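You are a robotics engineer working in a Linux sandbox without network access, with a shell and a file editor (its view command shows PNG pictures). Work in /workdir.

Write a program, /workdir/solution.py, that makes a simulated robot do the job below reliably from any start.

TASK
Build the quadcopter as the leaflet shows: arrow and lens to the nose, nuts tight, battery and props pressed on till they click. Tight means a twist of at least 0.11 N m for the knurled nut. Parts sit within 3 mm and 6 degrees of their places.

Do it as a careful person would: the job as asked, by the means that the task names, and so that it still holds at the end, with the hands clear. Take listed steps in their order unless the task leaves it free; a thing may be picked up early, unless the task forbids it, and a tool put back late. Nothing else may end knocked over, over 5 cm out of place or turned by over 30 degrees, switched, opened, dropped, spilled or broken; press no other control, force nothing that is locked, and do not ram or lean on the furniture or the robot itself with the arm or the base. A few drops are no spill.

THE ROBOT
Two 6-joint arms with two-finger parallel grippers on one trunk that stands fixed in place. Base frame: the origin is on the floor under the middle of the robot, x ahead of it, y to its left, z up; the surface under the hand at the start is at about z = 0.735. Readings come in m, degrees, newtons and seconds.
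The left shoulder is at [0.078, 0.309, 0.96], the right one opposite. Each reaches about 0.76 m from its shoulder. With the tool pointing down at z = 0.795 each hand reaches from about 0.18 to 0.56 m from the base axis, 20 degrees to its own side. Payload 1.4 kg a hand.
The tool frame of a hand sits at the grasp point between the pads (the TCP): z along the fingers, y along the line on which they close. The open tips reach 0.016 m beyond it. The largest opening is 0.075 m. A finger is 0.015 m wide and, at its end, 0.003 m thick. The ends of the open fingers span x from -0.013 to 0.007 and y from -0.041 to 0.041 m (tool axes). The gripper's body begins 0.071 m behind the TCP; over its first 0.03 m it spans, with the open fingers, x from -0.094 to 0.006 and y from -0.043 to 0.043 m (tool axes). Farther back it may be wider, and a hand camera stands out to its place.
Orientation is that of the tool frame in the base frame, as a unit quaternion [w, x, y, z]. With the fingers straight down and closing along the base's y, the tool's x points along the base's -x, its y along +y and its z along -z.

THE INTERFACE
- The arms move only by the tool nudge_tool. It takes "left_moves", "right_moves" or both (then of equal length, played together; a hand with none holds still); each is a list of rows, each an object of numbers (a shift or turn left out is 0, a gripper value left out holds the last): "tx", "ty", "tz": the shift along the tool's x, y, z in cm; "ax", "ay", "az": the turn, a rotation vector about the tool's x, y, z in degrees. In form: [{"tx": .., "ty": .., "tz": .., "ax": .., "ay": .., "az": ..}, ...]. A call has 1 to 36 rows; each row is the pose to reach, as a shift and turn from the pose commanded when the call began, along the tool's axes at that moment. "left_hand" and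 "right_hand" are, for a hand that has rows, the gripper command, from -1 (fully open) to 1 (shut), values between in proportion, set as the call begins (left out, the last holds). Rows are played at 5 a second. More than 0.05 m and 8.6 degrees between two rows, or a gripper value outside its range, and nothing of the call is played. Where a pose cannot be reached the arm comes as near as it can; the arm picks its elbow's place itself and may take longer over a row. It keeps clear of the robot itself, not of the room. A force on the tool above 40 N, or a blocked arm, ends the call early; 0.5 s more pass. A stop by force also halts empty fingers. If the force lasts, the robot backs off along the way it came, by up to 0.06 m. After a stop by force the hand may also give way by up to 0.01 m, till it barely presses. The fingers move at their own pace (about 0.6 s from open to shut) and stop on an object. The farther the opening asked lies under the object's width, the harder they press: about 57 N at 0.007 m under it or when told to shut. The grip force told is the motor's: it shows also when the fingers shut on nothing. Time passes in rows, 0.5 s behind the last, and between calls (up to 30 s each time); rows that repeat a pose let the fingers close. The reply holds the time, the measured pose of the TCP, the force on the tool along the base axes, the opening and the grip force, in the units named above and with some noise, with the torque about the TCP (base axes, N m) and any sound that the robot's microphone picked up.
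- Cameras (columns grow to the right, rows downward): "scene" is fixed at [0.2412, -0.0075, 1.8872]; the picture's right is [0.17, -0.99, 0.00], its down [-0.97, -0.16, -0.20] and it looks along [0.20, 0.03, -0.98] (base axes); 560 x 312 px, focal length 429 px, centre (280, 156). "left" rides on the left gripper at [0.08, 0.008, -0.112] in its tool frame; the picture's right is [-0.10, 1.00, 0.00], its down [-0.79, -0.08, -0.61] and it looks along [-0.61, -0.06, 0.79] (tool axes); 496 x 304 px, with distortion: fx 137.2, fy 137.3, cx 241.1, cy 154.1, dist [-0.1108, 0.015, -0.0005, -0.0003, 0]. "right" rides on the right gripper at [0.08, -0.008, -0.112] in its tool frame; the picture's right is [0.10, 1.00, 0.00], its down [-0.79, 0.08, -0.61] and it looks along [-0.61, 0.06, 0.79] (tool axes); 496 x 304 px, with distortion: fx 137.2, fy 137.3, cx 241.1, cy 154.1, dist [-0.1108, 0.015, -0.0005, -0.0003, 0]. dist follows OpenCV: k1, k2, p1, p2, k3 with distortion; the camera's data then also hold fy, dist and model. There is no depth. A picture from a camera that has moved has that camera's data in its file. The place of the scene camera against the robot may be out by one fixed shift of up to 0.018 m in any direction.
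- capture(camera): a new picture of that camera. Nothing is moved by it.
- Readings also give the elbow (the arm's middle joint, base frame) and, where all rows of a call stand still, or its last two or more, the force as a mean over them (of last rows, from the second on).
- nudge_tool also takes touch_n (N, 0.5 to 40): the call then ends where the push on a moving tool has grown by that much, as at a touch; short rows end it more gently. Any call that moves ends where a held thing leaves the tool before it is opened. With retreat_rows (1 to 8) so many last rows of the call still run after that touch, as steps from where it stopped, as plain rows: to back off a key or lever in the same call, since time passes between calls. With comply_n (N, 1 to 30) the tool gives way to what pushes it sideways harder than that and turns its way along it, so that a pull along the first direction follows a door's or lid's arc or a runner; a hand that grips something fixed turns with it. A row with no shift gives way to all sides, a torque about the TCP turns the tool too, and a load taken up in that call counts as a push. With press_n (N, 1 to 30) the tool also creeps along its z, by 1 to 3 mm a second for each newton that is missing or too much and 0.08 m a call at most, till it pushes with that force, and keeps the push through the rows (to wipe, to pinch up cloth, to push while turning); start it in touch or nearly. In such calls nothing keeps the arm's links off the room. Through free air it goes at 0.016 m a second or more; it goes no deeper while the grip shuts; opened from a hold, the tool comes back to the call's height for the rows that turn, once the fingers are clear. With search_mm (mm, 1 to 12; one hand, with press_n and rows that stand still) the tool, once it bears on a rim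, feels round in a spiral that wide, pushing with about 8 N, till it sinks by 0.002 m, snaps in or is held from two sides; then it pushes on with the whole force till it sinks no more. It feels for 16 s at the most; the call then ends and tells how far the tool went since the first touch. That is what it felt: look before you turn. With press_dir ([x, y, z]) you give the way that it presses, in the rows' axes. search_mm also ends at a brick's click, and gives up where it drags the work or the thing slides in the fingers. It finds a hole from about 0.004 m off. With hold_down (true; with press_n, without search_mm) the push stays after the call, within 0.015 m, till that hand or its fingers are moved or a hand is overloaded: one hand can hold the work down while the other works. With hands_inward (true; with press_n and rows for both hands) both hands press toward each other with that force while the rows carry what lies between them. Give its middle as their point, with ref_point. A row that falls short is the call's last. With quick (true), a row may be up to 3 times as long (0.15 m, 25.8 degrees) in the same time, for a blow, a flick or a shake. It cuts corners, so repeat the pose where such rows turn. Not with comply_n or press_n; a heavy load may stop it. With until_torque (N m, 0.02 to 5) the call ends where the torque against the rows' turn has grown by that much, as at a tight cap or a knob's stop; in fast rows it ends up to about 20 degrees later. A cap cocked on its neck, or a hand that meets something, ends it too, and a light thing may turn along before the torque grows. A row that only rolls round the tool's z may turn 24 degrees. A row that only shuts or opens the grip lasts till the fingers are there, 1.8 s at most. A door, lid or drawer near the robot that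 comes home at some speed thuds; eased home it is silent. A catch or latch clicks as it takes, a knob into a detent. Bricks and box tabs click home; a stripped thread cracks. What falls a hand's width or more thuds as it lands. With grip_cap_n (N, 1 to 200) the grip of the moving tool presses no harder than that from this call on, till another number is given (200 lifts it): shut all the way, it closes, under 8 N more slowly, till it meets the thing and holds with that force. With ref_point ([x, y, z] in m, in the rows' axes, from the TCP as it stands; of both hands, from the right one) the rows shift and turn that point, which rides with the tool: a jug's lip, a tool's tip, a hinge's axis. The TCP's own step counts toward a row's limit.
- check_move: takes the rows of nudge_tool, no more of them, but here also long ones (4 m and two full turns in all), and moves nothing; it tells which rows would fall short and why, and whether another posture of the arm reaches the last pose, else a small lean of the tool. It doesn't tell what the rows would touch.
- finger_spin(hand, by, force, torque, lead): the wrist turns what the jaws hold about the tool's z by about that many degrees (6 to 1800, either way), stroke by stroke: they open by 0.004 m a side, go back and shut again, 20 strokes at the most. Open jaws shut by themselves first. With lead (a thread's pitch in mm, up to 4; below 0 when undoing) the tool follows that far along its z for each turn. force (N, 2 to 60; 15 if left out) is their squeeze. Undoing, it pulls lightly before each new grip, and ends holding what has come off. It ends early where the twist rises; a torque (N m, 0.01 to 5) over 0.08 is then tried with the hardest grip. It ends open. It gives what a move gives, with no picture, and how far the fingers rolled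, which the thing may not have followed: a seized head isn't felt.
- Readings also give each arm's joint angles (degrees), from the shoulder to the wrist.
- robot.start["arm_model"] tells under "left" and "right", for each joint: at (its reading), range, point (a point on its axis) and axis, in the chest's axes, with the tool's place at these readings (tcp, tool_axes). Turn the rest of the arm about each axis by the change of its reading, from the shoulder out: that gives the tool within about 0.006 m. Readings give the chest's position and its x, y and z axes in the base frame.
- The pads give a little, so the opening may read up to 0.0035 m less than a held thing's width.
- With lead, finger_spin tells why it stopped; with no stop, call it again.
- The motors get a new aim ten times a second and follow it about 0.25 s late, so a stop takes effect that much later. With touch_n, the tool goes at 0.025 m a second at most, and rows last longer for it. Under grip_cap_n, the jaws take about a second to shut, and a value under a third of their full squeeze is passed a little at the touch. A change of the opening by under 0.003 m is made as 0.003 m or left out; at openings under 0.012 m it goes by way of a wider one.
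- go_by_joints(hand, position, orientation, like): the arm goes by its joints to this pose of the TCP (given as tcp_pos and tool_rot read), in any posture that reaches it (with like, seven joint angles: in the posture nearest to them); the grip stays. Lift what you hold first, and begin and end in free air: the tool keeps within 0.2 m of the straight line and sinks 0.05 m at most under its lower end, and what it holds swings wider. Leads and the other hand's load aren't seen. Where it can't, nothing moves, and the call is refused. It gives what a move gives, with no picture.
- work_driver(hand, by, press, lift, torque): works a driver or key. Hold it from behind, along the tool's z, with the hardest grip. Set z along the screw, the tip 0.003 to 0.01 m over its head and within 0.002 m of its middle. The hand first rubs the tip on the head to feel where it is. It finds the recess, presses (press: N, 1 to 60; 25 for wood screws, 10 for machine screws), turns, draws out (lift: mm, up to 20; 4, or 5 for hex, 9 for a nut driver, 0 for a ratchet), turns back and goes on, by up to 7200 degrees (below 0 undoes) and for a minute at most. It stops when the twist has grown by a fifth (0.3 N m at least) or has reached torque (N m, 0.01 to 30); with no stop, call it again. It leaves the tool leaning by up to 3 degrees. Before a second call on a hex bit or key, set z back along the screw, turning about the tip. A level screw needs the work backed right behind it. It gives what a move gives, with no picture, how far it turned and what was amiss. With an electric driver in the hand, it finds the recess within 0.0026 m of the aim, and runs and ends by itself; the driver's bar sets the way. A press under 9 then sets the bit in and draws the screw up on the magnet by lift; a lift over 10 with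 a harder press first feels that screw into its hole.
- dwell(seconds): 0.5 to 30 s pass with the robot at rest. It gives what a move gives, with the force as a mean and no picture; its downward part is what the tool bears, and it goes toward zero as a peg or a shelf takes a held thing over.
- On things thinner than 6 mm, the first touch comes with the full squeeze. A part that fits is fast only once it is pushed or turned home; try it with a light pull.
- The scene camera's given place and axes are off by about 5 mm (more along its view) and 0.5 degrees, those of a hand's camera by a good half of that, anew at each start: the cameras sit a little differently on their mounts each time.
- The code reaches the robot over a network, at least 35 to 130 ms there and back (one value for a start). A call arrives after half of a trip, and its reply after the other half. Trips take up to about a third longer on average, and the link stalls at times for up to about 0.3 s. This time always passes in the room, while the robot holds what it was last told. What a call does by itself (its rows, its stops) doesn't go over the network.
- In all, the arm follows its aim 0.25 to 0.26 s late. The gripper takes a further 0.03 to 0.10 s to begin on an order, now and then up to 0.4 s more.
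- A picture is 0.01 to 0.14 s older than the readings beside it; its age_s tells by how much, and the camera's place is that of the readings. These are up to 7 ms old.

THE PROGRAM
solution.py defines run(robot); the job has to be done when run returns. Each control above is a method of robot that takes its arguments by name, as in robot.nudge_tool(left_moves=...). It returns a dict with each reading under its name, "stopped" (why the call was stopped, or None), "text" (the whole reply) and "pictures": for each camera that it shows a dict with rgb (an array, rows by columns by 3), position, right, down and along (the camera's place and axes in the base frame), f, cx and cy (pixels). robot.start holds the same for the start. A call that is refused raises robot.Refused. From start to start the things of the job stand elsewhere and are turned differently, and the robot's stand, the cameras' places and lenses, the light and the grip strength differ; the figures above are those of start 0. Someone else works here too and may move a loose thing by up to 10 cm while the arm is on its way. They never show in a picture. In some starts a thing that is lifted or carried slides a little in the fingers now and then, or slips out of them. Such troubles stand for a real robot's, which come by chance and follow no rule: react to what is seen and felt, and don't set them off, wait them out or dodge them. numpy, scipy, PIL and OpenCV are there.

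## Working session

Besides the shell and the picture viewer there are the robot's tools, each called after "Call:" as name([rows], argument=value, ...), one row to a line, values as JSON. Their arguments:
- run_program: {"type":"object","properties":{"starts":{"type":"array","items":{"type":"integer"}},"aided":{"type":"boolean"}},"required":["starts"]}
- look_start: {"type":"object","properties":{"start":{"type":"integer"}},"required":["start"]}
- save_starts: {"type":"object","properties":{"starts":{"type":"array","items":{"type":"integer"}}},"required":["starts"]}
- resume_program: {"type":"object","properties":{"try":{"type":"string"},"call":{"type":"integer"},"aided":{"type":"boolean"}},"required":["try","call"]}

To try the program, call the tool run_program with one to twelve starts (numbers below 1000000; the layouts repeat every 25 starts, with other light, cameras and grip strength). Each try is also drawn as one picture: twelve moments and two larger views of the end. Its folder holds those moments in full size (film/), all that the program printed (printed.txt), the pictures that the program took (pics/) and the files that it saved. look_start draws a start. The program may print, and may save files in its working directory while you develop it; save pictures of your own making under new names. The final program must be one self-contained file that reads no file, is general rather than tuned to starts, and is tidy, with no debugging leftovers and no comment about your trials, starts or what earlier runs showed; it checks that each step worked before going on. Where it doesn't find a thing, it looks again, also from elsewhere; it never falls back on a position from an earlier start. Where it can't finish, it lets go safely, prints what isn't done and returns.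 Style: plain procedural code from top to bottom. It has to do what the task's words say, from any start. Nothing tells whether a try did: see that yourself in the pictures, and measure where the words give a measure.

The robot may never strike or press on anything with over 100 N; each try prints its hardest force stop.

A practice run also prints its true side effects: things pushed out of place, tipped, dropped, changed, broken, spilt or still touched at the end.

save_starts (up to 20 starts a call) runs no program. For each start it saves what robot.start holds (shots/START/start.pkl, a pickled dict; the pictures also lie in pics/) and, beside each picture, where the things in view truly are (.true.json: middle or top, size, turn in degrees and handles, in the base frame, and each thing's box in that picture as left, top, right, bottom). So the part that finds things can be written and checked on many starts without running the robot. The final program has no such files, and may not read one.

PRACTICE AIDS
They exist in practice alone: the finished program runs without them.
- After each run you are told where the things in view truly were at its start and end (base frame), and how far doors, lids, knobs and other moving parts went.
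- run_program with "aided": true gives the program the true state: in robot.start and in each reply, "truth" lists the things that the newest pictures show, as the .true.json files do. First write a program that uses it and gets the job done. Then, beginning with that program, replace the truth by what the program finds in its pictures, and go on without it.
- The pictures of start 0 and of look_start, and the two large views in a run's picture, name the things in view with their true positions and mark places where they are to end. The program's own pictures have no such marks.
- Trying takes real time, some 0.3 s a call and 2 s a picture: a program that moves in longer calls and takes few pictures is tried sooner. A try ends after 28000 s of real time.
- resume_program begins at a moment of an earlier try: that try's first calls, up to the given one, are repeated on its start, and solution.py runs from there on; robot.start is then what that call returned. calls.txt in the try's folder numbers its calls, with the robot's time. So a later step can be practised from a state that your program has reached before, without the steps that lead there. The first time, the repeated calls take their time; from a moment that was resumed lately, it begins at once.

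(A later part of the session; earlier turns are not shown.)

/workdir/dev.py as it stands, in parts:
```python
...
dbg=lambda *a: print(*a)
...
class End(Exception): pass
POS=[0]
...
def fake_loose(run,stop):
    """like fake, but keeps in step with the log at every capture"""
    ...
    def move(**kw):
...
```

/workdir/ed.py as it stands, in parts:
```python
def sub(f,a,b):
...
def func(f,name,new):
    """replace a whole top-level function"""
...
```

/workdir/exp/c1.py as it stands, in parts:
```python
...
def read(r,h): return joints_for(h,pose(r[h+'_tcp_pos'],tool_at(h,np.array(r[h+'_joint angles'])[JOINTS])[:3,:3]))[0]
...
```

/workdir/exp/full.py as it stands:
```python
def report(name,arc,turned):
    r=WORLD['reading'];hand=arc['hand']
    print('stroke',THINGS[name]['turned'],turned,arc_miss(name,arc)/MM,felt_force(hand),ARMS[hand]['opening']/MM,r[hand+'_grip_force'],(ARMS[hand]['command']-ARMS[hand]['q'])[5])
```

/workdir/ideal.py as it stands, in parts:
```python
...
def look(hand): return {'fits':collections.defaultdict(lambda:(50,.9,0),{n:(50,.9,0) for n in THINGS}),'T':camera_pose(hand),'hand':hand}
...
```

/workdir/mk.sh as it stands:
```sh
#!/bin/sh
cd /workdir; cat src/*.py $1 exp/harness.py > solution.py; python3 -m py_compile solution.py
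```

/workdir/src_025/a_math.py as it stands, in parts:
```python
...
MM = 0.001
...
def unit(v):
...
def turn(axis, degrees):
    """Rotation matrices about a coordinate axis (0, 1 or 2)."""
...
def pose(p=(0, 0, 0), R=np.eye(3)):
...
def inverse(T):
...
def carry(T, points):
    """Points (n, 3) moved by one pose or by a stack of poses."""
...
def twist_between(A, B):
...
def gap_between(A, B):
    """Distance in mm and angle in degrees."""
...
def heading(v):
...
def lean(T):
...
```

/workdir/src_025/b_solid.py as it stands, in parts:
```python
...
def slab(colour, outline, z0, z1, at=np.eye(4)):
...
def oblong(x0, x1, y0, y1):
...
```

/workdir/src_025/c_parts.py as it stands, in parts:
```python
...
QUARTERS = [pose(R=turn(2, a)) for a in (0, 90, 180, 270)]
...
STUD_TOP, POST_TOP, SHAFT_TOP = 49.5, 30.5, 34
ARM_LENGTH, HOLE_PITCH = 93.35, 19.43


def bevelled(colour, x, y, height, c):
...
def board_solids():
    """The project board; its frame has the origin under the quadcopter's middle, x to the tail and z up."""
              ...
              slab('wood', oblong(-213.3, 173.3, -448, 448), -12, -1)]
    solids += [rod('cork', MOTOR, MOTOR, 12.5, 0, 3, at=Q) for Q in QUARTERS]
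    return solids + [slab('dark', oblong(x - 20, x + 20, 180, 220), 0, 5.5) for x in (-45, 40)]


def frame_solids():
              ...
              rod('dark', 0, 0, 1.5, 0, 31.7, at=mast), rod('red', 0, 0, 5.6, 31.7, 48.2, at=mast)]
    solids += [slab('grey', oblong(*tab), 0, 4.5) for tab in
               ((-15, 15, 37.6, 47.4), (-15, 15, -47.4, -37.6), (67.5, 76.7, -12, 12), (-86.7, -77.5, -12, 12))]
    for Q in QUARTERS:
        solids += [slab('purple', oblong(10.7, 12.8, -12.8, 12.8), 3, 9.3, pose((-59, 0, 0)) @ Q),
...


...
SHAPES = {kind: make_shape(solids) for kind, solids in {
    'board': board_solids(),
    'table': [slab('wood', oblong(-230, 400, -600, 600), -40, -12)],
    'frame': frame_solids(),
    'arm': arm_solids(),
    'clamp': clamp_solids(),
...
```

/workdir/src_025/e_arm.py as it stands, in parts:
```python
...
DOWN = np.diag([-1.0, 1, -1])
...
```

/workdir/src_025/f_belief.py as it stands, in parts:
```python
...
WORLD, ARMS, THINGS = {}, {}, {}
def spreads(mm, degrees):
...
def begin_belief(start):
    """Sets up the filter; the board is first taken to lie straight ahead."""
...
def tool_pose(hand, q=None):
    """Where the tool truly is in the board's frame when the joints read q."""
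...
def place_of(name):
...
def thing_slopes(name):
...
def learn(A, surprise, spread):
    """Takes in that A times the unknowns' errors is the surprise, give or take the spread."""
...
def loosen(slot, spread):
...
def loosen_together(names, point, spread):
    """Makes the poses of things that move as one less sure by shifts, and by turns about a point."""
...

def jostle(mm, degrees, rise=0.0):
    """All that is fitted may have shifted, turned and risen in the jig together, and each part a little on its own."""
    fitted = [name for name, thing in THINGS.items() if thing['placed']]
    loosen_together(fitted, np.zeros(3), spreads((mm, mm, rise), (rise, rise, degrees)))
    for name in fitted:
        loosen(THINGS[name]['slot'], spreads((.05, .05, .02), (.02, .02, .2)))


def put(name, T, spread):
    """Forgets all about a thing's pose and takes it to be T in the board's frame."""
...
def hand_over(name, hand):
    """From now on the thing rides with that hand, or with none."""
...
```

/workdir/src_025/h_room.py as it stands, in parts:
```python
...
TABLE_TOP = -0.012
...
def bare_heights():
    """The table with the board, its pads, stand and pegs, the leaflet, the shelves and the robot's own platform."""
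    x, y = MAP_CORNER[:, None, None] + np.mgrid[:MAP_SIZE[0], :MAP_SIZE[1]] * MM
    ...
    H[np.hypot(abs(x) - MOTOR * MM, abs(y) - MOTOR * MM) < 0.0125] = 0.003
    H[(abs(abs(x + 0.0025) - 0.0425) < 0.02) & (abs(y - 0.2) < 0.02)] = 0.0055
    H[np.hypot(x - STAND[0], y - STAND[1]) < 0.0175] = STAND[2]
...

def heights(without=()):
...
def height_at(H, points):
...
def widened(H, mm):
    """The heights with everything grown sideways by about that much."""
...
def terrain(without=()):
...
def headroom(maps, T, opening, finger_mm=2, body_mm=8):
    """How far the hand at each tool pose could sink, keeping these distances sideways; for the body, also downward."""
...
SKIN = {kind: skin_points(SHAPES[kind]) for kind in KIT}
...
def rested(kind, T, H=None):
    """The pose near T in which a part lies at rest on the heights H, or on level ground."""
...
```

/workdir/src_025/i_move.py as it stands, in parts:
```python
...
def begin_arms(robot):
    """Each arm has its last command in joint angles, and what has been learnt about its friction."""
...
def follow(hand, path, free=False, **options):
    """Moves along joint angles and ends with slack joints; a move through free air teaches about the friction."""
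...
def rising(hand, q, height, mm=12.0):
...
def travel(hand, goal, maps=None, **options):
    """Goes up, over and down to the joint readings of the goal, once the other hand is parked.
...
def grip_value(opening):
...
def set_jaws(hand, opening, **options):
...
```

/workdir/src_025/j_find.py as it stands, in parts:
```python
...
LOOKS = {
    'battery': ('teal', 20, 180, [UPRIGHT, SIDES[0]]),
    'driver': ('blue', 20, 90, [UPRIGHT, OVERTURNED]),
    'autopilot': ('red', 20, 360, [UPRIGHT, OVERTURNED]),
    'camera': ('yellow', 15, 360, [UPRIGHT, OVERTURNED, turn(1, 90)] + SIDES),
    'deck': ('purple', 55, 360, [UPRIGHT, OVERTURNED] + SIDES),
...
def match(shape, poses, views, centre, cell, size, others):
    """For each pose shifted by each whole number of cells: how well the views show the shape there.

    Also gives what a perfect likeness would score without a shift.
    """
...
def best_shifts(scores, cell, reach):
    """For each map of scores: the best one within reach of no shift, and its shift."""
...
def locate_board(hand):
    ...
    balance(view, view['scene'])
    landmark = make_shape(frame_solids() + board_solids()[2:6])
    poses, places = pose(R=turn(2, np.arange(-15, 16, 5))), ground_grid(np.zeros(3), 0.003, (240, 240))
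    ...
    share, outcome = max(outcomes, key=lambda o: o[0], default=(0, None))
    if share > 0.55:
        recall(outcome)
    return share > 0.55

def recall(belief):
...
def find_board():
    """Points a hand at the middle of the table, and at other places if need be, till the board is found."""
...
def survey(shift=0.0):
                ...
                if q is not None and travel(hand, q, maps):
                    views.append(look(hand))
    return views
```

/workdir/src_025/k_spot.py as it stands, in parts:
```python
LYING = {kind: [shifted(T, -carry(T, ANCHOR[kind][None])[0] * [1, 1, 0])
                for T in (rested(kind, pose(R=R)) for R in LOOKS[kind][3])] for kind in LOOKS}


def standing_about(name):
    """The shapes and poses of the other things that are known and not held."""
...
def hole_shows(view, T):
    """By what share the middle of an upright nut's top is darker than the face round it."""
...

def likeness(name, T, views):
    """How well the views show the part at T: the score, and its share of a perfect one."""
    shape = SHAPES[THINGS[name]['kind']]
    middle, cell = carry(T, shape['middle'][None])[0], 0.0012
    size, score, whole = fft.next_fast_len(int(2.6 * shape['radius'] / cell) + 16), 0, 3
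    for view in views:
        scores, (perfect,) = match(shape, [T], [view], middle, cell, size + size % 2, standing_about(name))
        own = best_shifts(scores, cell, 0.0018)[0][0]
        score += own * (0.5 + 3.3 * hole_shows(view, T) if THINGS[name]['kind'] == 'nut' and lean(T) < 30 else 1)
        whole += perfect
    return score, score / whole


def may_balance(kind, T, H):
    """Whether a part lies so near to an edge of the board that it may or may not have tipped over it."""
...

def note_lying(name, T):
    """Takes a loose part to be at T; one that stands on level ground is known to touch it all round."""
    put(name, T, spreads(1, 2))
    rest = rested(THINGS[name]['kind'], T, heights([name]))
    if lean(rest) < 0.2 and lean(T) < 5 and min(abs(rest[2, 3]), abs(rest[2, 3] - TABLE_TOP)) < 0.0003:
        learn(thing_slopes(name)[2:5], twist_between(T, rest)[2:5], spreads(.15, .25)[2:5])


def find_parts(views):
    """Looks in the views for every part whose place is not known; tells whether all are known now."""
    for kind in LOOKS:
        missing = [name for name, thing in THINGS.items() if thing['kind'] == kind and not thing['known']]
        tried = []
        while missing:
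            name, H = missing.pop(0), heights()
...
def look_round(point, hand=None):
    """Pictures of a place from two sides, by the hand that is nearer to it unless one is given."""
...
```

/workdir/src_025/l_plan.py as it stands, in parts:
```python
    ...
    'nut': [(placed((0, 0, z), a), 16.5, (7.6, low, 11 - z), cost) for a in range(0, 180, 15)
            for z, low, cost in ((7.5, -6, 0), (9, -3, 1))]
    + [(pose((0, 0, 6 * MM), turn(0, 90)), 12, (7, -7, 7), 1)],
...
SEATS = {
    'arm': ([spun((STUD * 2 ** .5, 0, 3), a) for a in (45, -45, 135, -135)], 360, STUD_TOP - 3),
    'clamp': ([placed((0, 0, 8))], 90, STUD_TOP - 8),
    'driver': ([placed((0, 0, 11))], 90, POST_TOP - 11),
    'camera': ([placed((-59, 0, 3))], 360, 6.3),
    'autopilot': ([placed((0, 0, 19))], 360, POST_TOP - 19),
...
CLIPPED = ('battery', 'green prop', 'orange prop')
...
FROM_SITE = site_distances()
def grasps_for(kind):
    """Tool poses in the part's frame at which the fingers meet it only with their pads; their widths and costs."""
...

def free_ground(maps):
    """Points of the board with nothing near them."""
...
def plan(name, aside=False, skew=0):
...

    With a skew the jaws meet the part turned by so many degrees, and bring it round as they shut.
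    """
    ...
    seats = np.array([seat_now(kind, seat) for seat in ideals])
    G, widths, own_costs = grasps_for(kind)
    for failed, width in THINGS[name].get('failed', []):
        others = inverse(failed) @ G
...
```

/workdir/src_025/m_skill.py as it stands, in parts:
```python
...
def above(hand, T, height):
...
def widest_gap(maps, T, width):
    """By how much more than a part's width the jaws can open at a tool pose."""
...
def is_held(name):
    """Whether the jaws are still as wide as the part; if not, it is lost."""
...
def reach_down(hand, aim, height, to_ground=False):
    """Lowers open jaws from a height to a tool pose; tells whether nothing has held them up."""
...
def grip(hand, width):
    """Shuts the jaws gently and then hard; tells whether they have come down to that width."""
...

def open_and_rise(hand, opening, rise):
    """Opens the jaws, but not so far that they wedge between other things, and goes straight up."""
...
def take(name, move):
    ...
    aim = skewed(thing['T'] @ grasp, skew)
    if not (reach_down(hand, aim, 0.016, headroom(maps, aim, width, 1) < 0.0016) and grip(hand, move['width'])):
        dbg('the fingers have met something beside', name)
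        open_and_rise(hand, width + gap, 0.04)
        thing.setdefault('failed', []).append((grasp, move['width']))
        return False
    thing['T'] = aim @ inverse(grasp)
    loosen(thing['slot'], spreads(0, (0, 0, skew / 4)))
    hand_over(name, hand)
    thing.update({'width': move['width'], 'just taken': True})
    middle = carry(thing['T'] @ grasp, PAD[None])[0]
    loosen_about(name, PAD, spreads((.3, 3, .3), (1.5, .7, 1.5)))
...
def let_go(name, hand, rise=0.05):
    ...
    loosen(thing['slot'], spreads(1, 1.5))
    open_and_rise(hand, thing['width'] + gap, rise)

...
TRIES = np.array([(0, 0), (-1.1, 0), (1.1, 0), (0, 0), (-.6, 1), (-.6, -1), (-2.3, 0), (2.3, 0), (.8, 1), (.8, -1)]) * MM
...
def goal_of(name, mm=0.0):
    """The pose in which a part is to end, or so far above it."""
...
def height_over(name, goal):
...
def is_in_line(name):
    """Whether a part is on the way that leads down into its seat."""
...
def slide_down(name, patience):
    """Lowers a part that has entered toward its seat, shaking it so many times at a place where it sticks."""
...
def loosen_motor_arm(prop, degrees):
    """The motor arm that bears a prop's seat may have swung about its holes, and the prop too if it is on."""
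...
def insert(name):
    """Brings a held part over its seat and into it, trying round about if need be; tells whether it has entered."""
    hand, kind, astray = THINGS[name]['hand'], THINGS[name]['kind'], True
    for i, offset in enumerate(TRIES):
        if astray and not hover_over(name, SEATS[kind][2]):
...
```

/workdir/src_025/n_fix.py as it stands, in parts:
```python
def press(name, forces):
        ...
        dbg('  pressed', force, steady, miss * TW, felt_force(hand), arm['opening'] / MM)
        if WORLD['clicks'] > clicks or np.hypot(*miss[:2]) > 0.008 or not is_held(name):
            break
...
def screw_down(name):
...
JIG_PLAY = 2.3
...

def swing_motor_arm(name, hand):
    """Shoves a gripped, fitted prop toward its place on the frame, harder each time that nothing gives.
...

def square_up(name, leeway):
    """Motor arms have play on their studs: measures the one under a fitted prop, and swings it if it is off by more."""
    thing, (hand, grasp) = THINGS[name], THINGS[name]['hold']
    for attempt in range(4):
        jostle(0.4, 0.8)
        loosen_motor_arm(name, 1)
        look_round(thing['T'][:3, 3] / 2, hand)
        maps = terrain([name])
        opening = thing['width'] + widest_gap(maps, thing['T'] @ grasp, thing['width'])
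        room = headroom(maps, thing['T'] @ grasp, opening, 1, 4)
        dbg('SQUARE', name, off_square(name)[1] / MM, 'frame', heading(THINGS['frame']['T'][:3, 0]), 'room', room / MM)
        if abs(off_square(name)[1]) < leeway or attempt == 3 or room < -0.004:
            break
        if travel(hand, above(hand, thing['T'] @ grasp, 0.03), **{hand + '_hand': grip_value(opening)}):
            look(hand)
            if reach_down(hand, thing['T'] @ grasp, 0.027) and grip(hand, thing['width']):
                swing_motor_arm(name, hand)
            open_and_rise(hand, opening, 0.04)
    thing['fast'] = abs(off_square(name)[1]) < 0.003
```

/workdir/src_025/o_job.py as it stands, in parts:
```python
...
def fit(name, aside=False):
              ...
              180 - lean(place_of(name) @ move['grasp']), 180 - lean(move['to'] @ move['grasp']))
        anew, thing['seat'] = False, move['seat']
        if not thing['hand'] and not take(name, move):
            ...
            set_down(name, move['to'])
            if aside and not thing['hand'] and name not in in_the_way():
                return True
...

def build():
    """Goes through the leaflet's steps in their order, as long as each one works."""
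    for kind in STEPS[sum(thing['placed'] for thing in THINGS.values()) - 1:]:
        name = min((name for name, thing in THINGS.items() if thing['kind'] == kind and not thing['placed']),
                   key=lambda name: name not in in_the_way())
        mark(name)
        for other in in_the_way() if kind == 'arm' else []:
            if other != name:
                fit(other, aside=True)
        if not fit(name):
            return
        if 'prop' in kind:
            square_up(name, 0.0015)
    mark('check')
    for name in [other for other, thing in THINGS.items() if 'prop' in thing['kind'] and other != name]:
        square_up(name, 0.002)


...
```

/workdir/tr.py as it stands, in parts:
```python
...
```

```bash
cd /workdir && python3 - <<'E'
exec(open('/workdir/ed.py').read())
# 1 jig tabs belong to the board
sub('c_parts.py',"ARM_LENGTH, HOLE_PITCH = 93.35, 19.43\n","ARM_LENGTH, HOLE_PITCH = 93.35, 19.43\nJIG_TABS = np.array([(-15, 15, 37.6, 47.4), (-15, 15, -47.4, -37.6), (67.5, 76.7, -12, 12), (-86.7, -77.5, -12, 12)])\n")
sub('c_parts.py',"""    solids += [slab('grey', oblong(*tab), 0, 4.5) for tab in
               ((-15, 15, 37.6, 47.4), (-15, 15, -47.4, -37.6), (67.5, 76.7, -12, 12), (-86.7, -77.5, -12, 12))]
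""","")
sub('c_parts.py',"for Q in QUARTERS]\n    return solids + [slab('dark', oblong(x - 20","for Q in QUARTERS]\n    solids += [slab('grey', oblong(*tab), 0, 4.5) for tab in JIG_TABS]\n    return solids + [slab('dark', oblong(x - 20")
sub('j_find.py',"board_solids()[2:6]","board_solids()[2:10]")
sub('h_room.py',"the board, its pads, stand and pegs,","the board, its jig, pads, stand and pegs,")
sub('h_room.py',"    H[(abs(abs(x + 0.0025)","    for x0, x1, y0, y1 in JIG_TABS * MM:\n        H[(x > x0) & (x < x1) & (y > y0) & (y < y1)] = 0.0045\n    H[(abs(abs(x + 0.0025)")
func('f_belief.py','jostle','''
def jostle(mm, degrees, rise=0.0):
    """The board may have slid, all that is fitted may have moved in the jig together, and each part a little on its own."""
    fitted = [name for name, thing in THINGS.items() if thing['placed']]
    loosen(0, spreads((mm, mm, 0), (0, 0, 0.1 * mm)))
    loosen_together(fitted, np.zeros(3), spreads((mm, mm, rise), (rise, rise, degrees)))
    for name in fitted:
        loosen(THINGS[name]['slot'], spreads((.05, .05, .02), (.02, .02, .2)))
''')
sub('j_find.py',"                    views.append(look(hand))\n    return views","                    views.append(look(hand))\n    WORLD['bare'] = bare_heights()\n    return views")
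# 2 squaring
func('n_fix.py','swing_motor_arm','''
def swing_motor_arm(name, hand, miss):
    """Shoves a gripped, fitted prop that misses its place on the frame toward it, harder each time that nothing gives.

    The frame turns along till it meets its jig; only then does the motor arm swing.
    """
    jostle(0.3, 0.5)
    look(hand)
    force, side, start = 0.5, np.sign(miss), tool_pose(hand)[:3, 3]
    for _ in range(20):
        (way, seen), before = off_square(name), tool_pose(hand)[:3, 3]
        left = max(side * seen, abs(miss) - side * (before - start) @ way)
        dbg('  square', name, seen / MM, left / MM, 'frame', heading(THINGS['frame']['T'][:3, 0]), 'force', force, before / MM)
        if left < 0.0007 or side * seen < -0.001 or force > 8 or ARMS[hand]['opening'] < 0.01:
            break
        free = side * heading(THINGS['frame']['T'][:3, 0]) < JIG_PLAY - 0.6
        shove(hand, side * way * np.clip(left, 0.001, 0.003), force)
        jostle(0.2, 0.8 if free else 0.2)
        loosen_motor_arm(name, 0.4 if free else 0.9)
        look(hand)
        force += 0.7 * (side * (tool_pose(hand)[:3, 3] - before) @ way < 0.0006)
''')
func('n_fix.py','square_up','''
def square_up(name, leeway):
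    """Motor arms have play on their studs: measures the one under a fitted prop, and swings it if it is off by more.

    Tells whether it had to be swung.
    """
    thing, (hand, grasp) = THINGS[name], THINGS[name]['hold']
    for attempt in range(3):
        jostle(0.4, 0.8)
        loosen_motor_arm(name, 1)
        look_round(thing['T'][:3, 3] / 2, hand)
        maps, miss = terrain([name]), off_square(name)[1]
        opening = thing['width'] + widest_gap(maps, thing['T'] @ grasp, thing['width'])
        room = headroom(maps, thing['T'] @ grasp, opening, 1, 4)
        dbg('SQUARE', name, miss / MM, 'frame', heading(THINGS['frame']['T'][:3, 0]), 'room', room / MM)
        if abs(miss) < leeway or attempt == 2 or room < -0.004:
            break
        if travel(hand, above(hand, thing['T'] @ grasp, 0.03), **{hand + '_hand': grip_value(opening)}):
            look(hand)
            if reach_down(hand, thing['T'] @ grasp, 0.027) and grip(hand, thing['width']):
                swing_motor_arm(name, hand, miss)
            open_and_rise(hand, thing['width'], opening, 0.04)
    thing['fast'] = abs(miss) < 0.003
    return attempt > 0
''')
# 3 nuts that are upside down
func('k_spot.py','note_lying','''
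def note_lying(name, T):
    """Takes a loose part to be at T; one that stands on level ground is known to touch it all round.

    A nut's two ends look alike: it keeps its way up, and one that has toppled off the board points away from it.
    """
    off_board = unit(T[:3, 3] - T[:3, 3].clip((-0.205, -0.44, -1), (0.165, 0.44, 1)))
    if THINGS[name]['kind'] == 'nut' and T[:3, 2] @ (THINGS[name]['T'][:3, 2] + 0.9 * off_board) < 0:
        T = T @ END_FOR_END
    put(name, T, spreads(1, 2))
    rest = rested(THINGS[name]['kind'], T, heights([name]))
    if lean(rest) < 0.2 and lean(T) < 5 and min(abs(rest[2, 3]), abs(rest[2, 3] - TABLE_TOP)) < 0.0003:
        learn(thing_slopes(name)[2:5], twist_between(T, rest)[2:5], spreads(.15, .25)[2:5])
''')
sub('k_spot.py',"for R in LOOKS[kind][3])] for kind in LOOKS}\n","for R in LOOKS[kind][3])] for kind in LOOKS}\nEND_FOR_END = pose((0, 0, 0.012), turn(1, 180))\n")
func('k_spot.py','likeness','''
def likeness(name, T, views):
    """How well the views show the part at T: the score, and its share of a perfect one."""
    shape, is_nut = SHAPES[THINGS[name]['kind']], THINGS[name]['kind'] == 'nut'
    T = T @ END_FOR_END if is_nut and lean(T) > 150 else T
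    middle, cell = carry(T, shape['middle'][None])[0], 0.0012
    size, score, whole = fft.next_fast_len(int(2.6 * shape['radius'] / cell) + 16), 0, 3
    for view in views:
        scores, (perfect,) = match(shape, [T], [view], middle, cell, size + size % 2, standing_about(name))
        own = best_shifts(scores, cell, 0.0018)[0][0]
        score += own * (0.5 + 3.3 * hole_shows(view, T) if is_nut and lean(T) < 30 else 1)
        whole += perfect
    return score, score / whole
''')
# 8 mirrored nut hold
sub('l_plan.py',"((7.5, -6, 0), (9, -3, 1))","((7.5, -6, 0), (9, -3, 1), (4.5, -3.5, 1))")
# 7 overhang
sub('l_plan.py','''def free_ground(maps):''','''def overhangs(name, seats):
    """Whether a part at each of the seats would hang over, or nearly, another one that is yet to be picked up."""
    loose = heights([other for other, thing in THINGS.items() if thing['placed'] or other == name]) > WORLD['bare']
    return height_at(widened(loose.astype(np.uint8), 20), carry(seats, SKIN[THINGS[name]['kind']][::5])).any(1)


def free_ground(maps):''')
sub('l_plan.py',"""    G, widths, own_costs = grasps_for(kind)
""","""    seat_costs = seat_costs + 3 * overhangs(name, seats)
    G, widths, own_costs = grasps_for(kind)
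""")
# 5 hemmed fingers
func('m_skill.py','open_and_rise','''
def open_and_rise(hand, width, opening, rise):
    """Opens the jaws from round a part of that width, if possible not so far that they wedge, and goes straight up."""
    set_jaws(hand, opening)
    if ARMS[hand]['opening'] < opening - 0.0015:
        dbg('the fingers are hemmed in', ARMS[hand]['opening'] / MM, opening / MM)
        if ARMS[hand]['opening'] > width + 0.0035:
            set_jaws(hand, ARMS[hand]['opening'] - 0.003)
    follow(hand, rising(hand, ARMS[hand]['q'], rise, 8))
''')
sub('m_skill.py',"open_and_rise(hand, thing['width'] + gap, rise)","open_and_rise(hand, thing['width'], thing['width'] + gap, rise)")
# 4 skewed pick
sub('m_skill.py',"""and grip(hand, move['width'])):
        dbg('the fingers have met something beside', name)
        open_and_rise(hand, width + gap, 0.04)
""","""and grip(hand, width)):
        dbg('the fingers have met something beside', name)
        open_and_rise(hand, width, width + gap, 0.04)
""")
sub('m_skill.py',"""    thing['T'] = aim @ inverse(grasp)
    loosen(thing['slot'], spreads(0, (0, 0, skew / 4)))
    hand_over(name, hand)
    thing.update({'width': move['width'], 'just taken': True})
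""","""    came_round = ARMS[hand]['opening'] < move['width'] + 0.0015
    thing['T'] = aim @ inverse(grasp) if came_round else thing['T']
    loosen(thing['slot'], spreads(0, (0, 0, skew / 4)))
    hand_over(name, hand)
    thing.update({'width': move['width'] if came_round else ARMS[hand]['opening'] + 0.001, 'just taken': True})
""")
sub('l_plan.py',"and bring it round as they shut.","and may bring it round as they shut.")
sub('o_job.py',"anew, thing['seat'] = False, move['seat']","anew, thing['seat'] = bool(move['skew']), move['seat']")
# 6 props without click
sub('n_fix.py',"np.hypot(*miss[:2]) > 0.008 or not is_held(name)","np.hypot(*miss[:2]) > 0.008 or miss[2] > 0.006 or not is_held(name)")
sub('m_skill.py',"for i, offset in enumerate(TRIES):","for i, offset in enumerate(TRIES[:6] if 'prop' in kind else TRIES):")
func('o_job.py','fasten','''
def send_home(name, clicks):
    """Lowers and presses a held part that has entered its seat; tells whether it is to be let go there.

    A nut that passes the start of the thread is upside down.
    """
    thing, kind = THINGS[name], THINGS[name]['kind']
    slide_down(name, 0 if kind in CLIPPED or kind == 'nut' else 4)
    if not is_held(name) or WORLD['clicks'] > clicks and kind in CLIPPED:
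        return True
    if not is_in_line(name):
        return False
    height = height_over(name, goal_of(name))
    if kind == 'nut' and height < 0.0012:
        dbg('UPSIDE DOWN', name, height / MM)
        over = thing['T'] @ END_FOR_END
        put_in_hand = over @ pose(R=turn(2, heading(-over[2, :3]) - 90))
        thing['T'] = put_in_hand
        return False
    if kind in CLIPPED:
        press(name, (16, 24, 31, 38, 44))
        miss = twist_between(goal_of(name), place_of(name))
        return WORLD['clicks'] > clicks or not is_held(name) or np.hypot(*miss[:2]) < 0.003 and miss[2] < 0.0035
    if kind != 'nut' and height > 0.002:
        press(name, (6,))
    return True


def fasten(name):
    """Brings a held part into its seat and makes it fast there; if that works, it is noted as fitted."""
    thing, clicks = THINGS[name], WORLD['clicks']
    kind, hand = thing['kind'], thing['hand']
    if insert(name):
        if not send_home(name, clicks):
            return
    elif thing['hand'] or gap_between(thing['T'], goal_of(name, SEATS[kind][2]))[0] > 12:
        return
    if not is_held(name):
        put(name, goal_of(name, 2), spreads((1, 1, 2), (2, 2, 6)))
    thing['hold'] = hand, inverse(place_of(name)) @ tool_pose(hand)
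    let_go(name, hand)
    jostle(0.4, 0.5)
    if kind == 'nut':
        tight = screw_down(name)
        if thing['known']:
            note_fitted(name, tight)
    elif is_seated(name, look(hand)) and kind not in CLIPPED or kind in CLIPPED and WORLD['clicks'] > clicks:
        note_fitted(name)
''')
sub('o_job.py',"""        put_in_hand = over @ pose(R=turn(2, heading(-over[2, :3]) - 90))
        thing['T'] = put_in_hand
""","""        thing['T'] = over @ pose(R=turn(2, heading(-over[2, :3]) - 90))
""")
func('o_job.py','in_the_way','''
def site_distance(name):
    """How many mm a part lies from where the frame and the motor arms come to be."""
    return height_at(FROM_SITE, carry(THINGS[name]['T'], SKIN[THINGS[name]['kind']])).min()


def in_the_way():
    return [name for name, thing in THINGS.items() if thing['known'] and not thing['placed'] and site_distance(name) < 14]
''')
func('o_job.py','build','''
def build():
    """Goes through the leaflet's steps in their order, as long as each one works."""
    for kind in STEPS[sum(thing['placed'] for thing in THINGS.values()) - 1:]:
        names = sorted((name for name, thing in THINGS.items() if thing['kind'] == kind and not thing['placed']),
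                       key=site_distance)
        mark(names[0])
        for other in in_the_way() if kind == 'arm' else []:
            if other != names[0]:
                fit(other, aside=True)
        if not any(fit(name) for name in names):
            return
    for leeway in (0.0015, 0.002, 0.0025):
        mark('check')
        if not any([square_up(name, leeway) for name in THINGS if 'prop' in name]):
            break
''')
E
git diff --no-index --stat src_025 src | tail -15; cat ts.py tp.py ideal.py; grep -h "   down" runs/02[45]*/out.txt | head -0
```

```text
# survey test: ts.py RUN... ; replays the pictures of the survey with the current code and compares with the truth
exec(open('td.py').read())
say=print
def print(*a): pass
def load2(run):
    robot=fake_loose(run,10**9);robot.note=note_reading;begin_belief(robot.start);WORLD.pop('bare',0);begin_arms(robot);assert find_board()
    views=[];log=robot.log;last=None
    for i in range(POS[0],len(log)):
        n,k,r=log[i]
        if n=='capture':
            h=k['camera'];views.append(digest(h,unpack(r)['pictures'][h]))
            if len(views)==16: break
        elif not isinstance(r,str): note_reading(r)
    return views
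if __name__=='__main__':
  for run in sys.argv[2:]:
    s=int(run.split('start')[1]);t0=time.time();views=load2(run);find_parts(views);parts=true_parts(s)
    pickle.dump((WORLD['stand'],{n:(t['T'],t['known']) for n,t in THINGS.items()},{h:a['errors'] for h,a in ARMS.items()}),open('found%d.pkl'%(s%25),'wb'))
    say('==',run,len(views),'%.0f s'%(time.time()-t0))
    for n,t in THINGS.items():
        if re.search(sys.argv[1],n):
            bv=best_views(views,t['T'][:3,3],3)
            say('  ',n,t['known'] and compare(t['kind'],t['T'],parts),'%.2f'%likeness(n,t['T'],bv)[1] if t['known'] else '',[round(float(hole_shows(v,t['T'])),2) for v in bv] if 'nut' in n else '')
# offline plan test: tp.py N... (foundN.pkl) or tp.py runs/X/ckN.pkl ...
exec(open("td.py").read())
say=print;OUT=[]
def print(*a):
    if a[0]=='NOPLAN': OUT.append('**NONE '+a[1]+'**')
    if a[0]=='PLAN': OUT.append('%s:%.1f%s%.0f>%.0f%s'%(a[1].replace(' prop','').replace(' ','')[:3]+a[1][-1]*a[1][-1].isdigit(),a[5],a[2][0].upper(),a[7],a[8],'m' if 'arm' in a[1] and a[6]>20 else '' if a[3] is not False else '_'))
def mark(*a): pass
def take(name,move): OUT.append('<skew%d>'%move['skew']) if move['skew'] else 0;return True
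def set_down(name,T): THINGS[name]['T']=rested(THINGS[name]['kind'],T)
def square_up(*a): pass
def fasten(name):
    t=THINGS[name];t['T']=goal_of(name)
    if t['kind']=='nut':
        a=best_arc(name);OUT.append("**NOSWING**" if a is None else "[%s%d/%.0f]"%(a["hand"][0],a["start"]-a["end"],180-lean(a["grasp"])))
    t.update(placed=True,fast=True)
def setup(s):
    begin_belief(fake('011_start1').start);WORLD.pop('bare',0)
    if s.isdigit():
        WORLD['stand'],th,err=pickle.load(open('found%s.pkl'%s,'rb'))
        for h in ARMS: ARMS[h]['errors']=err[h]
        for n,(T,k) in th.items(): THINGS[n].update(T=T,known=k)
    else:
        _,n,W,A,T=pickle.load(open(s,'rb'));WORLD.update(W);ARMS.update(A);THINGS.update(T)
    THINGS['frame'].update(placed=True,seat=np.eye(4))
def find_again(name): OUT.append('**LOST '+name+'**');return False
if __name__=='__main__':
  for s in sys.argv[1:]:
    setup(s);t0=time.time();OUT.clear();build()
    say(s,-WORLD['stand'][:2,3],'%.0f s'%(time.time()-t0),' '.join(OUT),flush=True)
# runs solution.py from a checkpoint on an ideal kinematic robot with stubbed vision, to catch exceptions
import sys,os
exec(open('/workdir/dev.py').read())
def ideal(ckfile,patch=''):
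    os.makedirs('/tmp/dry',exist_ok=True);os.chdir('/tmp/dry')
    if os.path.exists('out.txt'): os.remove('out.txt')
    g={};exec(open('/workdir/solution.py').read(),g)
    key,n,W,A,T=pickle.load(open(ckfile,'rb'));S={h:dict(T=tool_at(h,A[h]['command']),o=A[h]['opening'],g=-1) for h in SIDE};t=[key[0]*1000]
    def reply(**k):
        r={'time_s':t[0],'stopped':None,'text':'',**k}
        for h in SIDE:
            q=joints_for(h,S[h]['T'])-SLACK;X=tool_at(h,q)
            r.update({h+'_tcp_pos':X[:3,3],h+'_joint angles':np.insert(q,2,0),h+'_opening':S[h]['o'],h+'_wrist_force':np.zeros(3),h+'_ft_torque':np.zeros(3),h+'_grip_force':9.})
        return r
    def nudge_tool(**k):
        for h in SIDE:
            if h+'_moves' in k:
                rows=k[h+'_moves'];assert len(rows)<=36
                Ts=[np.eye(4)]+[pose(np.array([m['tx'],m['ty'],m['tz']])/100,Rotation.from_rotvec([m['ax'],m['ay'],m['az']],degrees=True).as_matrix()) for m in rows]
                for a,b in zip(Ts,Ts[1:]): assert np.less(gap_between(a,b),np.array([50,8.6])*(3 if k.get('quick') else 1)).all(),gap_between(a,b)
                S[h]['T']=S[h]['T']@Ts[-1];t[0]+=.2*len(rows)+.6
                if h+'_hand' in k: S[h]['o']=max(.0375*(1-k[h+'_hand']),.015)
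        if 'until_torque' in k:
            h='left' if 'left_moves' in k else 'right';S[h]['T']=S[h]['T']@inverse(Ts[-1])@Ts[1];return reply(stopped='torque')
        return reply(heard='snap' if k.get('quick') and len(rows)>=10 and len(rows)<=12 and 'left_hand' not in k and 'right_hand' not in k else None)
    def go(hand,position,orientation,like):
        w,x,y,z=orientation;S[hand]['T']=pose(position,Rotation.from_quat([x,y,z,w]).as_matrix());return reply()
    robot=types.SimpleNamespace(start=reply(),Refused=Refused,nudge_tool=nudge_tool,go_by_joints=go,capture=lambda camera:reply(),dwell=lambda seconds:reply(),check_move=None,finger_spin=None)
    exec('''
import collections
def look(hand): return {'fits':collections.defaultdict(lambda:(50,.9,0),{n:(50,.9,0) for n in THINGS}),'T':camera_pose(hand),'hand':hand}
def is_there(n,v): return True
def is_seated(*a): return True
def begin_arms(robot):
    WORLD['robot']=robot
    for a in ARMS.values(): a['friction']=np.zeros(6)
_res=resumed
def resumed(robot):
    _,n,W,A,T=pickle.load(open(CK,'rb'));WORLD.update({'clicks':0,**W},robot=robot,views=[]);ARMS.update(A);THINGS.update(T);THINGS['frame']['seat']=np.eye(4);begin_arms(robot);note_reading(robot.start);return True
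LOAD_FRICTION=LOAD_FRICTION*0
_rs=resists
def resists(*a): return _rs(*a) or True
''',g);g['CK']=ckfile;exec(patch,g)
    g['run'](robot);return open('out.txt').read()
if __name__=='__main__': print(ideal(os.path.abspath(sys.argv[1])))bash: git: command not found
```

```bash
cd /workdir && ./mk.sh exp/full.py && (python3 ts.py 'nut|frame' 025_start119 025_start142 025_start122 025_start123 025_start132 > /tmp/ts1.txt 2>&1 & python3 ts.py 'nut|frame' 025_start124 025_start125 025_start145 025_start129 024_start109 > /tmp/ts2.txt 2>&1; wait); cat /tmp/ts1.txt /tmp/ts2.txt; cat td.py
```

```text
== 025_start119 16 20 s
   frame -- 0.63 
   nut 1 d=[0.2 0.3 0. ] yaw -0 tilt 0/0 0.94 [0.3, 0.3, 0.3]
   nut 2 d=[0.6 0.  0. ] yaw -0 tilt 0/0 0.78 [0.3, 0.3, 0.3]
   nut 3 d=[4.3 2.2 0.2] yaw -0 tilt 90/90 0.48 [0.1, 0.1, 0.1]
   nut 4 d=[0.4 0.5 0. ] yaw 0 tilt 0/0 0.61 [0.3, 0.3, 0.3]
== 025_start142 16 18 s
   frame -- 0.66 
   nut 1 -- 0.97 [0.3, 0.3, 0.3]
   nut 2 -- 0.88 [0.3, 0.3, 0.3]
   nut 3 -- 0.82 [0.3, 0.3, 0.3]
   nut 4 -- 0.41 [0.1, 0.1, 0.1]
== 025_start122 16 19 s
   frame -- 0.57 
   nut 1 -- 0.43 [0.1, 0.3, 0.1]
   nut 2 d=[-0.2 -0.1  0. ] yaw -0 tilt 0/0 0.68 [0.3, 0.25, 0.3]
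   nut 3 -- 0.68 [0.3, 0.15, 0.3]
   nut 4 d=[-0.5  0.4  0. ] yaw -0 tilt 0/0 0.35 [0.3, 0.27, 0.3]
== 025_start123 16 16 s
   frame -- 0.64 
   nut 1 d=[ 1.1 -0.8  0. ] yaw 0 tilt 0/0 0.74 [0.3, 0.2, 0.28]
   nut 2 d=[ 0.7 -0.5  0. ] yaw -0 tilt 0/0 0.87 [0.3, 0.3, 0.3]
   nut 3 d=[-0.4 -0.6  0. ] yaw 0 tilt 0/0 0.72 [0.3, 0.3, 0.27]
   nut 4 d=[ 0.3 -1.1  0. ] yaw -0 tilt 0/0 0.42 [0.3, 0.3, 0.3]
== 025_start132 16 17 s
   frame -- 0.64 
   nut 1 d=[-0.1  0.1  0. ] yaw 0 tilt 0/0 0.79 [0.3, 0.3, 0.3]
   nut 2 d=[-0.  -0.4  0. ] yaw 0 tilt 0/0 0.70 [0.3, 0.3, 0.3]
   nut 3 d=[-1.  -1.5  0. ] yaw 0 tilt 90/90 0.42 [0.1, 0.1]
   nut 4 d=[-0.   0.2  0. ] yaw -0 tilt 0/0 0.54 [0.3, 0.3, 0.3]
== 025_start124 16 20 s
   frame -- 0.69 
   nut 1 d=[-0.6  0.   0. ] yaw 0 tilt 0/0 0.82 [0.3, 0.3, 0.3]
   nut 2 d=[-0.4 -0.4  0. ] yaw 0 tilt 0/0 0.84 [0.3, 0.3, 0.3]
   nut 3 d=[-0.6  0.3  0. ] yaw 0 tilt 0/0 0.72 [0.3, 0.3, 0.26]
   nut 4 d=[-0.  -0.1  0. ] yaw -0 tilt 0/0 0.74 [0.3, 0.3, 0.28]
== 025_start125 16 22 s
   frame -- 0.66 
   nut 1 d=[0.3 0.4 0. ] yaw -0 tilt 0/0 0.78 [0.3, 0.3, 0.3]
   nut 2 d=[-0.1 -0.2  0. ] yaw -0 tilt 0/0 0.65 [0.29, 0.3, 0.3]
   nut 3 d=[-0.3 -0.   0. ] yaw -0 tilt 0/0 0.69 [0.3, 0.3, 0.27]
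   nut 4 d=[0.5 0.2 0. ] yaw 0 tilt 0/0 0.66 [0.3, 0.19, 0.3]
Traceback (most recent call last):
  File "/workdir/ts.py", line 17, in <module>
    s=int(run.split('start')[1]);t0=time.time();views=load2(run);find_parts(views);parts=true_parts(s)
                                                      ~~~~~^^^^^
  File "/workdir/ts.py", line 6, in load2
    robot=fake_loose(run,10**9);robot.note=note_reading;begin_belief(robot.start);WORLD.pop('bare',0);begin_arms(robot);assert find_board()
                                                                                                                               ~~~~~~~~~~^^
AssertionError
exec(open("dev.py").read())
import tr,re
MS=pickle.load(open('MS.pkl','rb'))
def load(run):
    robot=fake(run);begin_belief(robot.start);begin_arms(robot);find_board();return survey()
RUNS=['010_start0','010_start21']+['011_start%d'%i for i in range(1,13)]
NAME={'arm':'motor arm','clamp':'arm clamp plate','driver':'motor driver board','camera':'nose camera','autopilot':'autopilot board','deck':'top deck','nut':'knurled nut','battery':'clip-in battery','green prop':'green push-on prop','orange prop':'orange push-on prop'}
def true_parts(s):
    F=np.r_[MS[s%25][:2],.747];out=[]
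    for s2 in (s%25,s%25+25):
        if s2>29: continue
        for t in tr.truth(s2):
            k=[k for k in NAME if NAME[k]==t['name']]
            c=np.array(t['centre'])-F
            if k and not any(o[0]==k[0] and np.linalg.norm(o[1]-c)<.01 for o in out): out.append((k[0],c,t['yaw']+90*(k[0] in('autopilot','camera','deck','battery')),t['tilt']))
    return out
def compare(kind,T,parts):
    c=carry(T,SHAPES[kind]['middle'][None])[0]
    ps=[p for p in parts if p[0]==kind]
    if not ps: return '--'
    p=min(ps,key=lambda p:np.linalg.norm(p[1]-c))
    if np.linalg.norm(p[1]-c)>.03: return '--'
    sym={'nut':1,'driver':90,'clamp':90,'battery':180,'green prop':180,'orange prop':180}.get(kind,360)
    return 'd=%s yaw %.0f tilt %.0f/%d'%(np.round((c-p[1])*1e3,1),(heading(T[:3,0])-p[2]+sym/2)%sym-sym/2,lean(T),p[3])
```

```bash
cd /workdir && cat > tb.py <<'E'
exec(open('td.py').read())
say=print
def print(*a): pass
_ti=take_in;L=[]
def take_in(hand,view,names,least=0.):
    r=_ti(hand,view,names,least)
    if names==['frame']: L.append('%d/%.2f'%r[:2])
    elif names[0]=='board': L.append('b%.2f'%r[1])
    return r
for run in sys.argv[1:]:
    L.clear();robot=fake_loose(run,10**9);robot.note=note_reading;begin_belief(robot.start);WORLD.pop('bare',0);begin_arms(robot)
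    try: ok=find_board()
    except End as e: ok=e
    say(run,ok,POS[0],WORLD['stand'][:3,3]*1e3,' '.join(L[:40]),flush=True)
E
(python3 tb.py $(cd runs; ls -d 025*) > /tmp/a.txt 2>&1 & python3 tb.py $(cd runs; ls -d 024*) > /tmp/b.txt 2>&1; wait); cut -c1-250 /tmp/a.txt /tmp/b.txt; head -5 runs/025_start145/out.txt
```

```text
025_start118 True 6 [-474.7    70.01 -746.72] b0.83 281/0.76 b0.10 b0.10 b0.12 b0.10 339/0.17 b0.12 b0.10 b0.15 b0.12 284/0.13 b0.12 b0.14 b0.15 b0.12 208/0.17 b0.12 b0.14 b0.12 b0.12 182/0.18 b0.33 b0.33 b0.33 b0.33 227/0.21
025_start119 True 6 [-529.     66.1  -747.49] b0.87 345/0.81 b0.16 b0.18 b0.19 b0.16 297/0.23 b0.13 b0.15 b0.20 b0.13 123/0.17 b0.16 b0.15 b0.16 b0.16 277/0.16 b0.42 b0.39 b0.40 b0.42 230/0.17 b0.33 b0.33 b0.32 b0.33 9/0.85
025_start122 True 6 [-473.55  -74.93 -746.34] b0.82 281/0.67 b0.05 b0.13 b0.13 b0.05 320/0.19 b0.14 b0.14 b0.27 b0.14 134/0.18 b0.17 b0.17 b0.18 b0.17 0/0.00 b0.16 b0.16 b0.16 b0.16 0/0.00 b0.13 b0.11 b0.13 b0.13 199/0.16
025_start123 True 6 [-591.14   54.64 -748.36] b0.81 219/0.73 b0.23 b0.23 b0.14 b0.23 152/0.17 b0.27 b0.27 b0.27 b0.27 328/0.14 b0.12 b0.12 b0.14 b0.12 198/0.19 b0.18 b0.19 b0.17 b0.18 230/0.26 b0.05 b0.05 b0.05 b0.05 0/0.00
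025_start124 True 6 [-463.71   24.64 -745.69] b0.77 299/0.67 b0.13 b0.22 b0.14 b0.13 207/0.15 b0.18 b0.18 b0.17 b0.18 72/0.22 b0.15 b0.17 b0.15 b0.15 236/0.23 b0.38 b0.34 b0.36 b0.38 181/0.14 b0.08 b0.08 b0.08 b0.08 126/0.11
025_start125 True 6 [-530.25   12.45 -747.03] b0.84 262/0.70 b0.32 b0.34 b0.34 b0.32 303/0.09 b0.15 b0.17 b0.16 b0.15 272/0.17 b0.23 b0.23 b0.23 b0.23 0/0.00 b0.28 b0.34 b0.07 b0.28 76/0.11 b0.20 b0.20 b0.20 b0.20 0/0.00
025_start128 True 6 [-578.92  -83.32 -747.04] b0.76 284/0.56 b0.12 b0.12 b0.15 b0.12 321/0.19 b0.16 b0.16 b0.19 b0.16 150/0.31 b0.15 b0.15 b0.17 b0.15 271/0.08 b0.00 b0.17 b0.17 b0.00 0/0.00 b0.11 b0.13 b0.14 b0.11 192/0.18
025_start129 True 6 [-590.76  -23.86 -748.39] b0.75 252/0.65 b0.16 b0.16 b0.16 b0.16 281/0.18 b0.11 b0.12 b0.12 b0.11 115/0.20 b0.10 b0.10 b0.14 b0.10 0/0.00 b0.19 b0.18 b0.18 b0.19 9/0.00 b0.15 b0.18 b0.16 b0.15 0/0.00
025_start131 True 6 [-520.59   72.72 -746.64] b0.81 239/0.69 b0.26 b0.22 b0.23 b0.26 126/0.18 b0.04 b0.07 b0.08 b0.04 120/0.10 b0.21 b0.18 b0.29 b0.21 64/0.16 b0.14 b0.08 b0.17 b0.14 129/0.23 b0.13 b0.14 b0.14 b0.13 94/0.38
025_start132 True 6 [-459.92  126.09 -745.57] b0.84 228/0.73 b0.14 b0.14 b0.15 b0.14 319/0.19 b0.07 b0.10 b0.09 b0.07 192/0.09 b0.10 b0.11 b0.11 b0.10 321/0.13 b0.35 b0.34 b0.35 b0.35 175/0.08 b0.11 b0.11 b0.11 b0.11 173/0.11
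025_start142 True 6 [-579.48   28.02 -747.05] b0.88 253/0.76 b0.17 b0.13 b0.15 b0.17 102/0.40 b0.13 b0.12 b0.25 b0.13 290/0.12 b0.15 b0.15 b0.14 b0.15 319/0.10 b0.37 b0.35 b0.35 b0.37 38/0.21 b0.30 b0.32 b0.16 b0.30 230/0.22
025_start145 False 9 [-530.    0. -747.] b0.73 219/0.54 b0.09 b0.09 b0.09 b0.09 0/0.00 b0.07 b0.07 b0.07 b0.07 0/0.00 b0.14 b0.14 b0.10 b0.14 0/0.00 b0.11 b0.11 b0.12 b0.11 47/0.12 b0.16 b0.25 b0.29 b0.16 133/0.31
024_start108 True 5 [-566.76   60.65 -746.31] b0.86 294/0.75 b0.18 b0.25 b0.20 b0.18 223/0.28 b0.15 b0.20 b0.18 b0.15 222/0.27 b0.05 b0.06 b0.08 b0.05 107/0.15 b0.22 b0.22 b0.19 b0.22 0/0.00 b0.12 b0.19 b0.21 b0.12 95/0.38
024_start109 True 5 [-577.52   26.13 -747.37] b0.85 246/0.73 b0.13 b0.14 b0.14 b0.13 324/0.17 b0.12 b0.12 b0.13 b0.12 301/0.19 b0.09 b0.09 b0.09 b0.09 185/0.14 b0.23 b0.22 b0.22 b0.23 16/0.23 b0.21 b0.21 b0.21 b0.21 0/0.00
024_start110 True 5 [-464.02  123.5  -745.75] b0.82 233/0.66 b0.07 b0.07 b0.08 b0.07 300/0.11 b0.07 b0.20 b0.08 b0.07 159/0.09 b0.04 b0.05 b0.06 b0.04 346/0.04 b0.33 b0.33 b0.34 b0.33 158/0.08 b0.06 b0.07 b0.08 b0.06 290/0.13
024_start111 True 5 [-463.94   14.64 -745.55] b0.80 301/0.70 b0.10 b0.11 b0.11 b0.10 295/0.13 b0.16 b0.17 b0.15 b0.16 124/0.12 b0.24 b0.20 b0.23 b0.24 109/0.31 b0.08 b0.08 b0.08 b0.08 331/0.11 b0.38 b0.39 b0.30 b0.38 93/0.19
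024_start112 True 5 [-530.72   77.32 -747.67] b0.87 240/0.73 b0.33 b0.35 b0.36 b0.33 149/0.08 b0.25 b0.24 b0.26 b0.25 150/0.08 b0.08 b0.08 b0.09 b0.08 310/0.06 b0.06 b0.07 b0.08 b0.06 65/0.13 b0.06 b0.07 b0.07 b0.06 153/0.09
024_start113 True 5 [-522.44   66.59 -746.48] b0.86 239/0.71 b0.31 b0.30 b0.33 b0.31 126/0.06 b0.22 b0.20 b0.22 b0.22 302/0.07 b0.05 b0.06 b0.07 b0.05 226/0.08 b0.07 b0.06 b0.05 b0.07 131/0.09 b0.20 b0.20 b0.20 b0.20 126/0.15
024_start114 True 5 [-583.05   19.04 -747.77] b0.87 273/0.74 b0.16 b0.32 b0.15 b0.16 304/0.22 b0.19 b0.28 b0.22 b0.19 0/0.00 b0.21 b0.21 b0.22 b0.21 224/0.27 b0.14 b0.14 b0.13 b0.14 117/0.21 b0.10 b0.22 b0.22 b0.10 138/0.26
024_start115 True 5 [-524.31   22.63 -746.88] b0.80 260/0.69 b0.22 b0.02 b0.01 b0.22 236/0.10 b0.18 b0.19 b0.18 b0.18 263/0.21 b0.21 b0.21 b0.21 b0.21 0/0.00 b0.23 b0.23 b0.23 b0.23 0/0.00 b0.34 b0.05 b0.31 b0.34 114/0.14
024_start116 True 5 [-473.61  -35.73 -746.59] b0.84 328/0.72 b0.20 b0.12 b0.15 b0.20 264/0.20 b0.13 b0.13 b0.13 b0.13 314/0.17 b0.08 b0.06 b0.08 b0.08 325/0.10 b0.11 b0.09 b0.13 b0.11 320/0.15 b0.16 b0.16 37/0.48
024_start117 True 5 [-578.76   29.89 -746.99] b0.84 253/0.67 b0.16 b0.16 b0.16 b0.16 113/0.31 b0.35 b0.35 b0.35 b0.35 255/0.17 b0.21 b0.21 b0.21 b0.21 0/0.00 b0.17 b0.18 b0.19 b0.17 204/0.24 b0.24 b0.25 b0.26 b0.24 278/0.13
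024_start120 True 5 [-633.73   17.82 -748.14] b0.73 203/0.58 b0.09 b0.10 b0.10 b0.09 0/0.00 b0.05 b0.06 b0.06 b0.05 0/0.00 b0.11 b0.11 b0.12 b0.11 0/0.00 b0.08 b0.04 b0.04 b0.08 0/0.00 b0.06 b0.06 b0.07 b0.06 0/0.00
024_start121 False 7 [-530.    0. -747.] b0.67 204/0.55 b0.05 b0.07 b0.07 b0.05 0/0.00 b0.07 b0.11 b0.08 b0.07 186/0.14 b0.04 b0.05 b0.05 b0.04 0/0.00 b0.07 b0.07 b0.07 b0.07 0/0.00 b0.10 b0.12 b0.11 b0.10 328/0.18
[42] missing ()
[43] MARK arm 1 t=104 real=179
[43] PLAN battery right False 2 6.9 32 50 50
[47] there? 78 0.91 0.71 ((0.71 0.51 (0.20 0.50)))
[50] down (0.22 0.06 -0.28 0.21 0.11 -0.21) (2.2 0.28 -0.18) (8.8 75 41 33 51 -42)
```

```bash
cd /workdir && python3 - <<'E'
exec(open('/workdir/ed.py').read())
sub('j_find.py',"""    if share > 0.55:
        recall(outcome)
    return share > 0.55""","""    if share > 0.44:
        recall(outcome)
    return share > 0.44""")
E
./mk.sh exp/full.py && (python3 ts.py 'nut' 025_start145 025_start129 024_start109 024_start117 > /tmp/ts2.txt 2>&1 & python3 tp.py 17 19 22 23 7 > /tmp/tp1.txt 2>&1; wait); cat /tmp/ts2.txt /tmp/tp1.txt
```

```text
Still running in the background as job /tmp/bash_jobs.1000/1db30122a8ce (pid 11474).
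```

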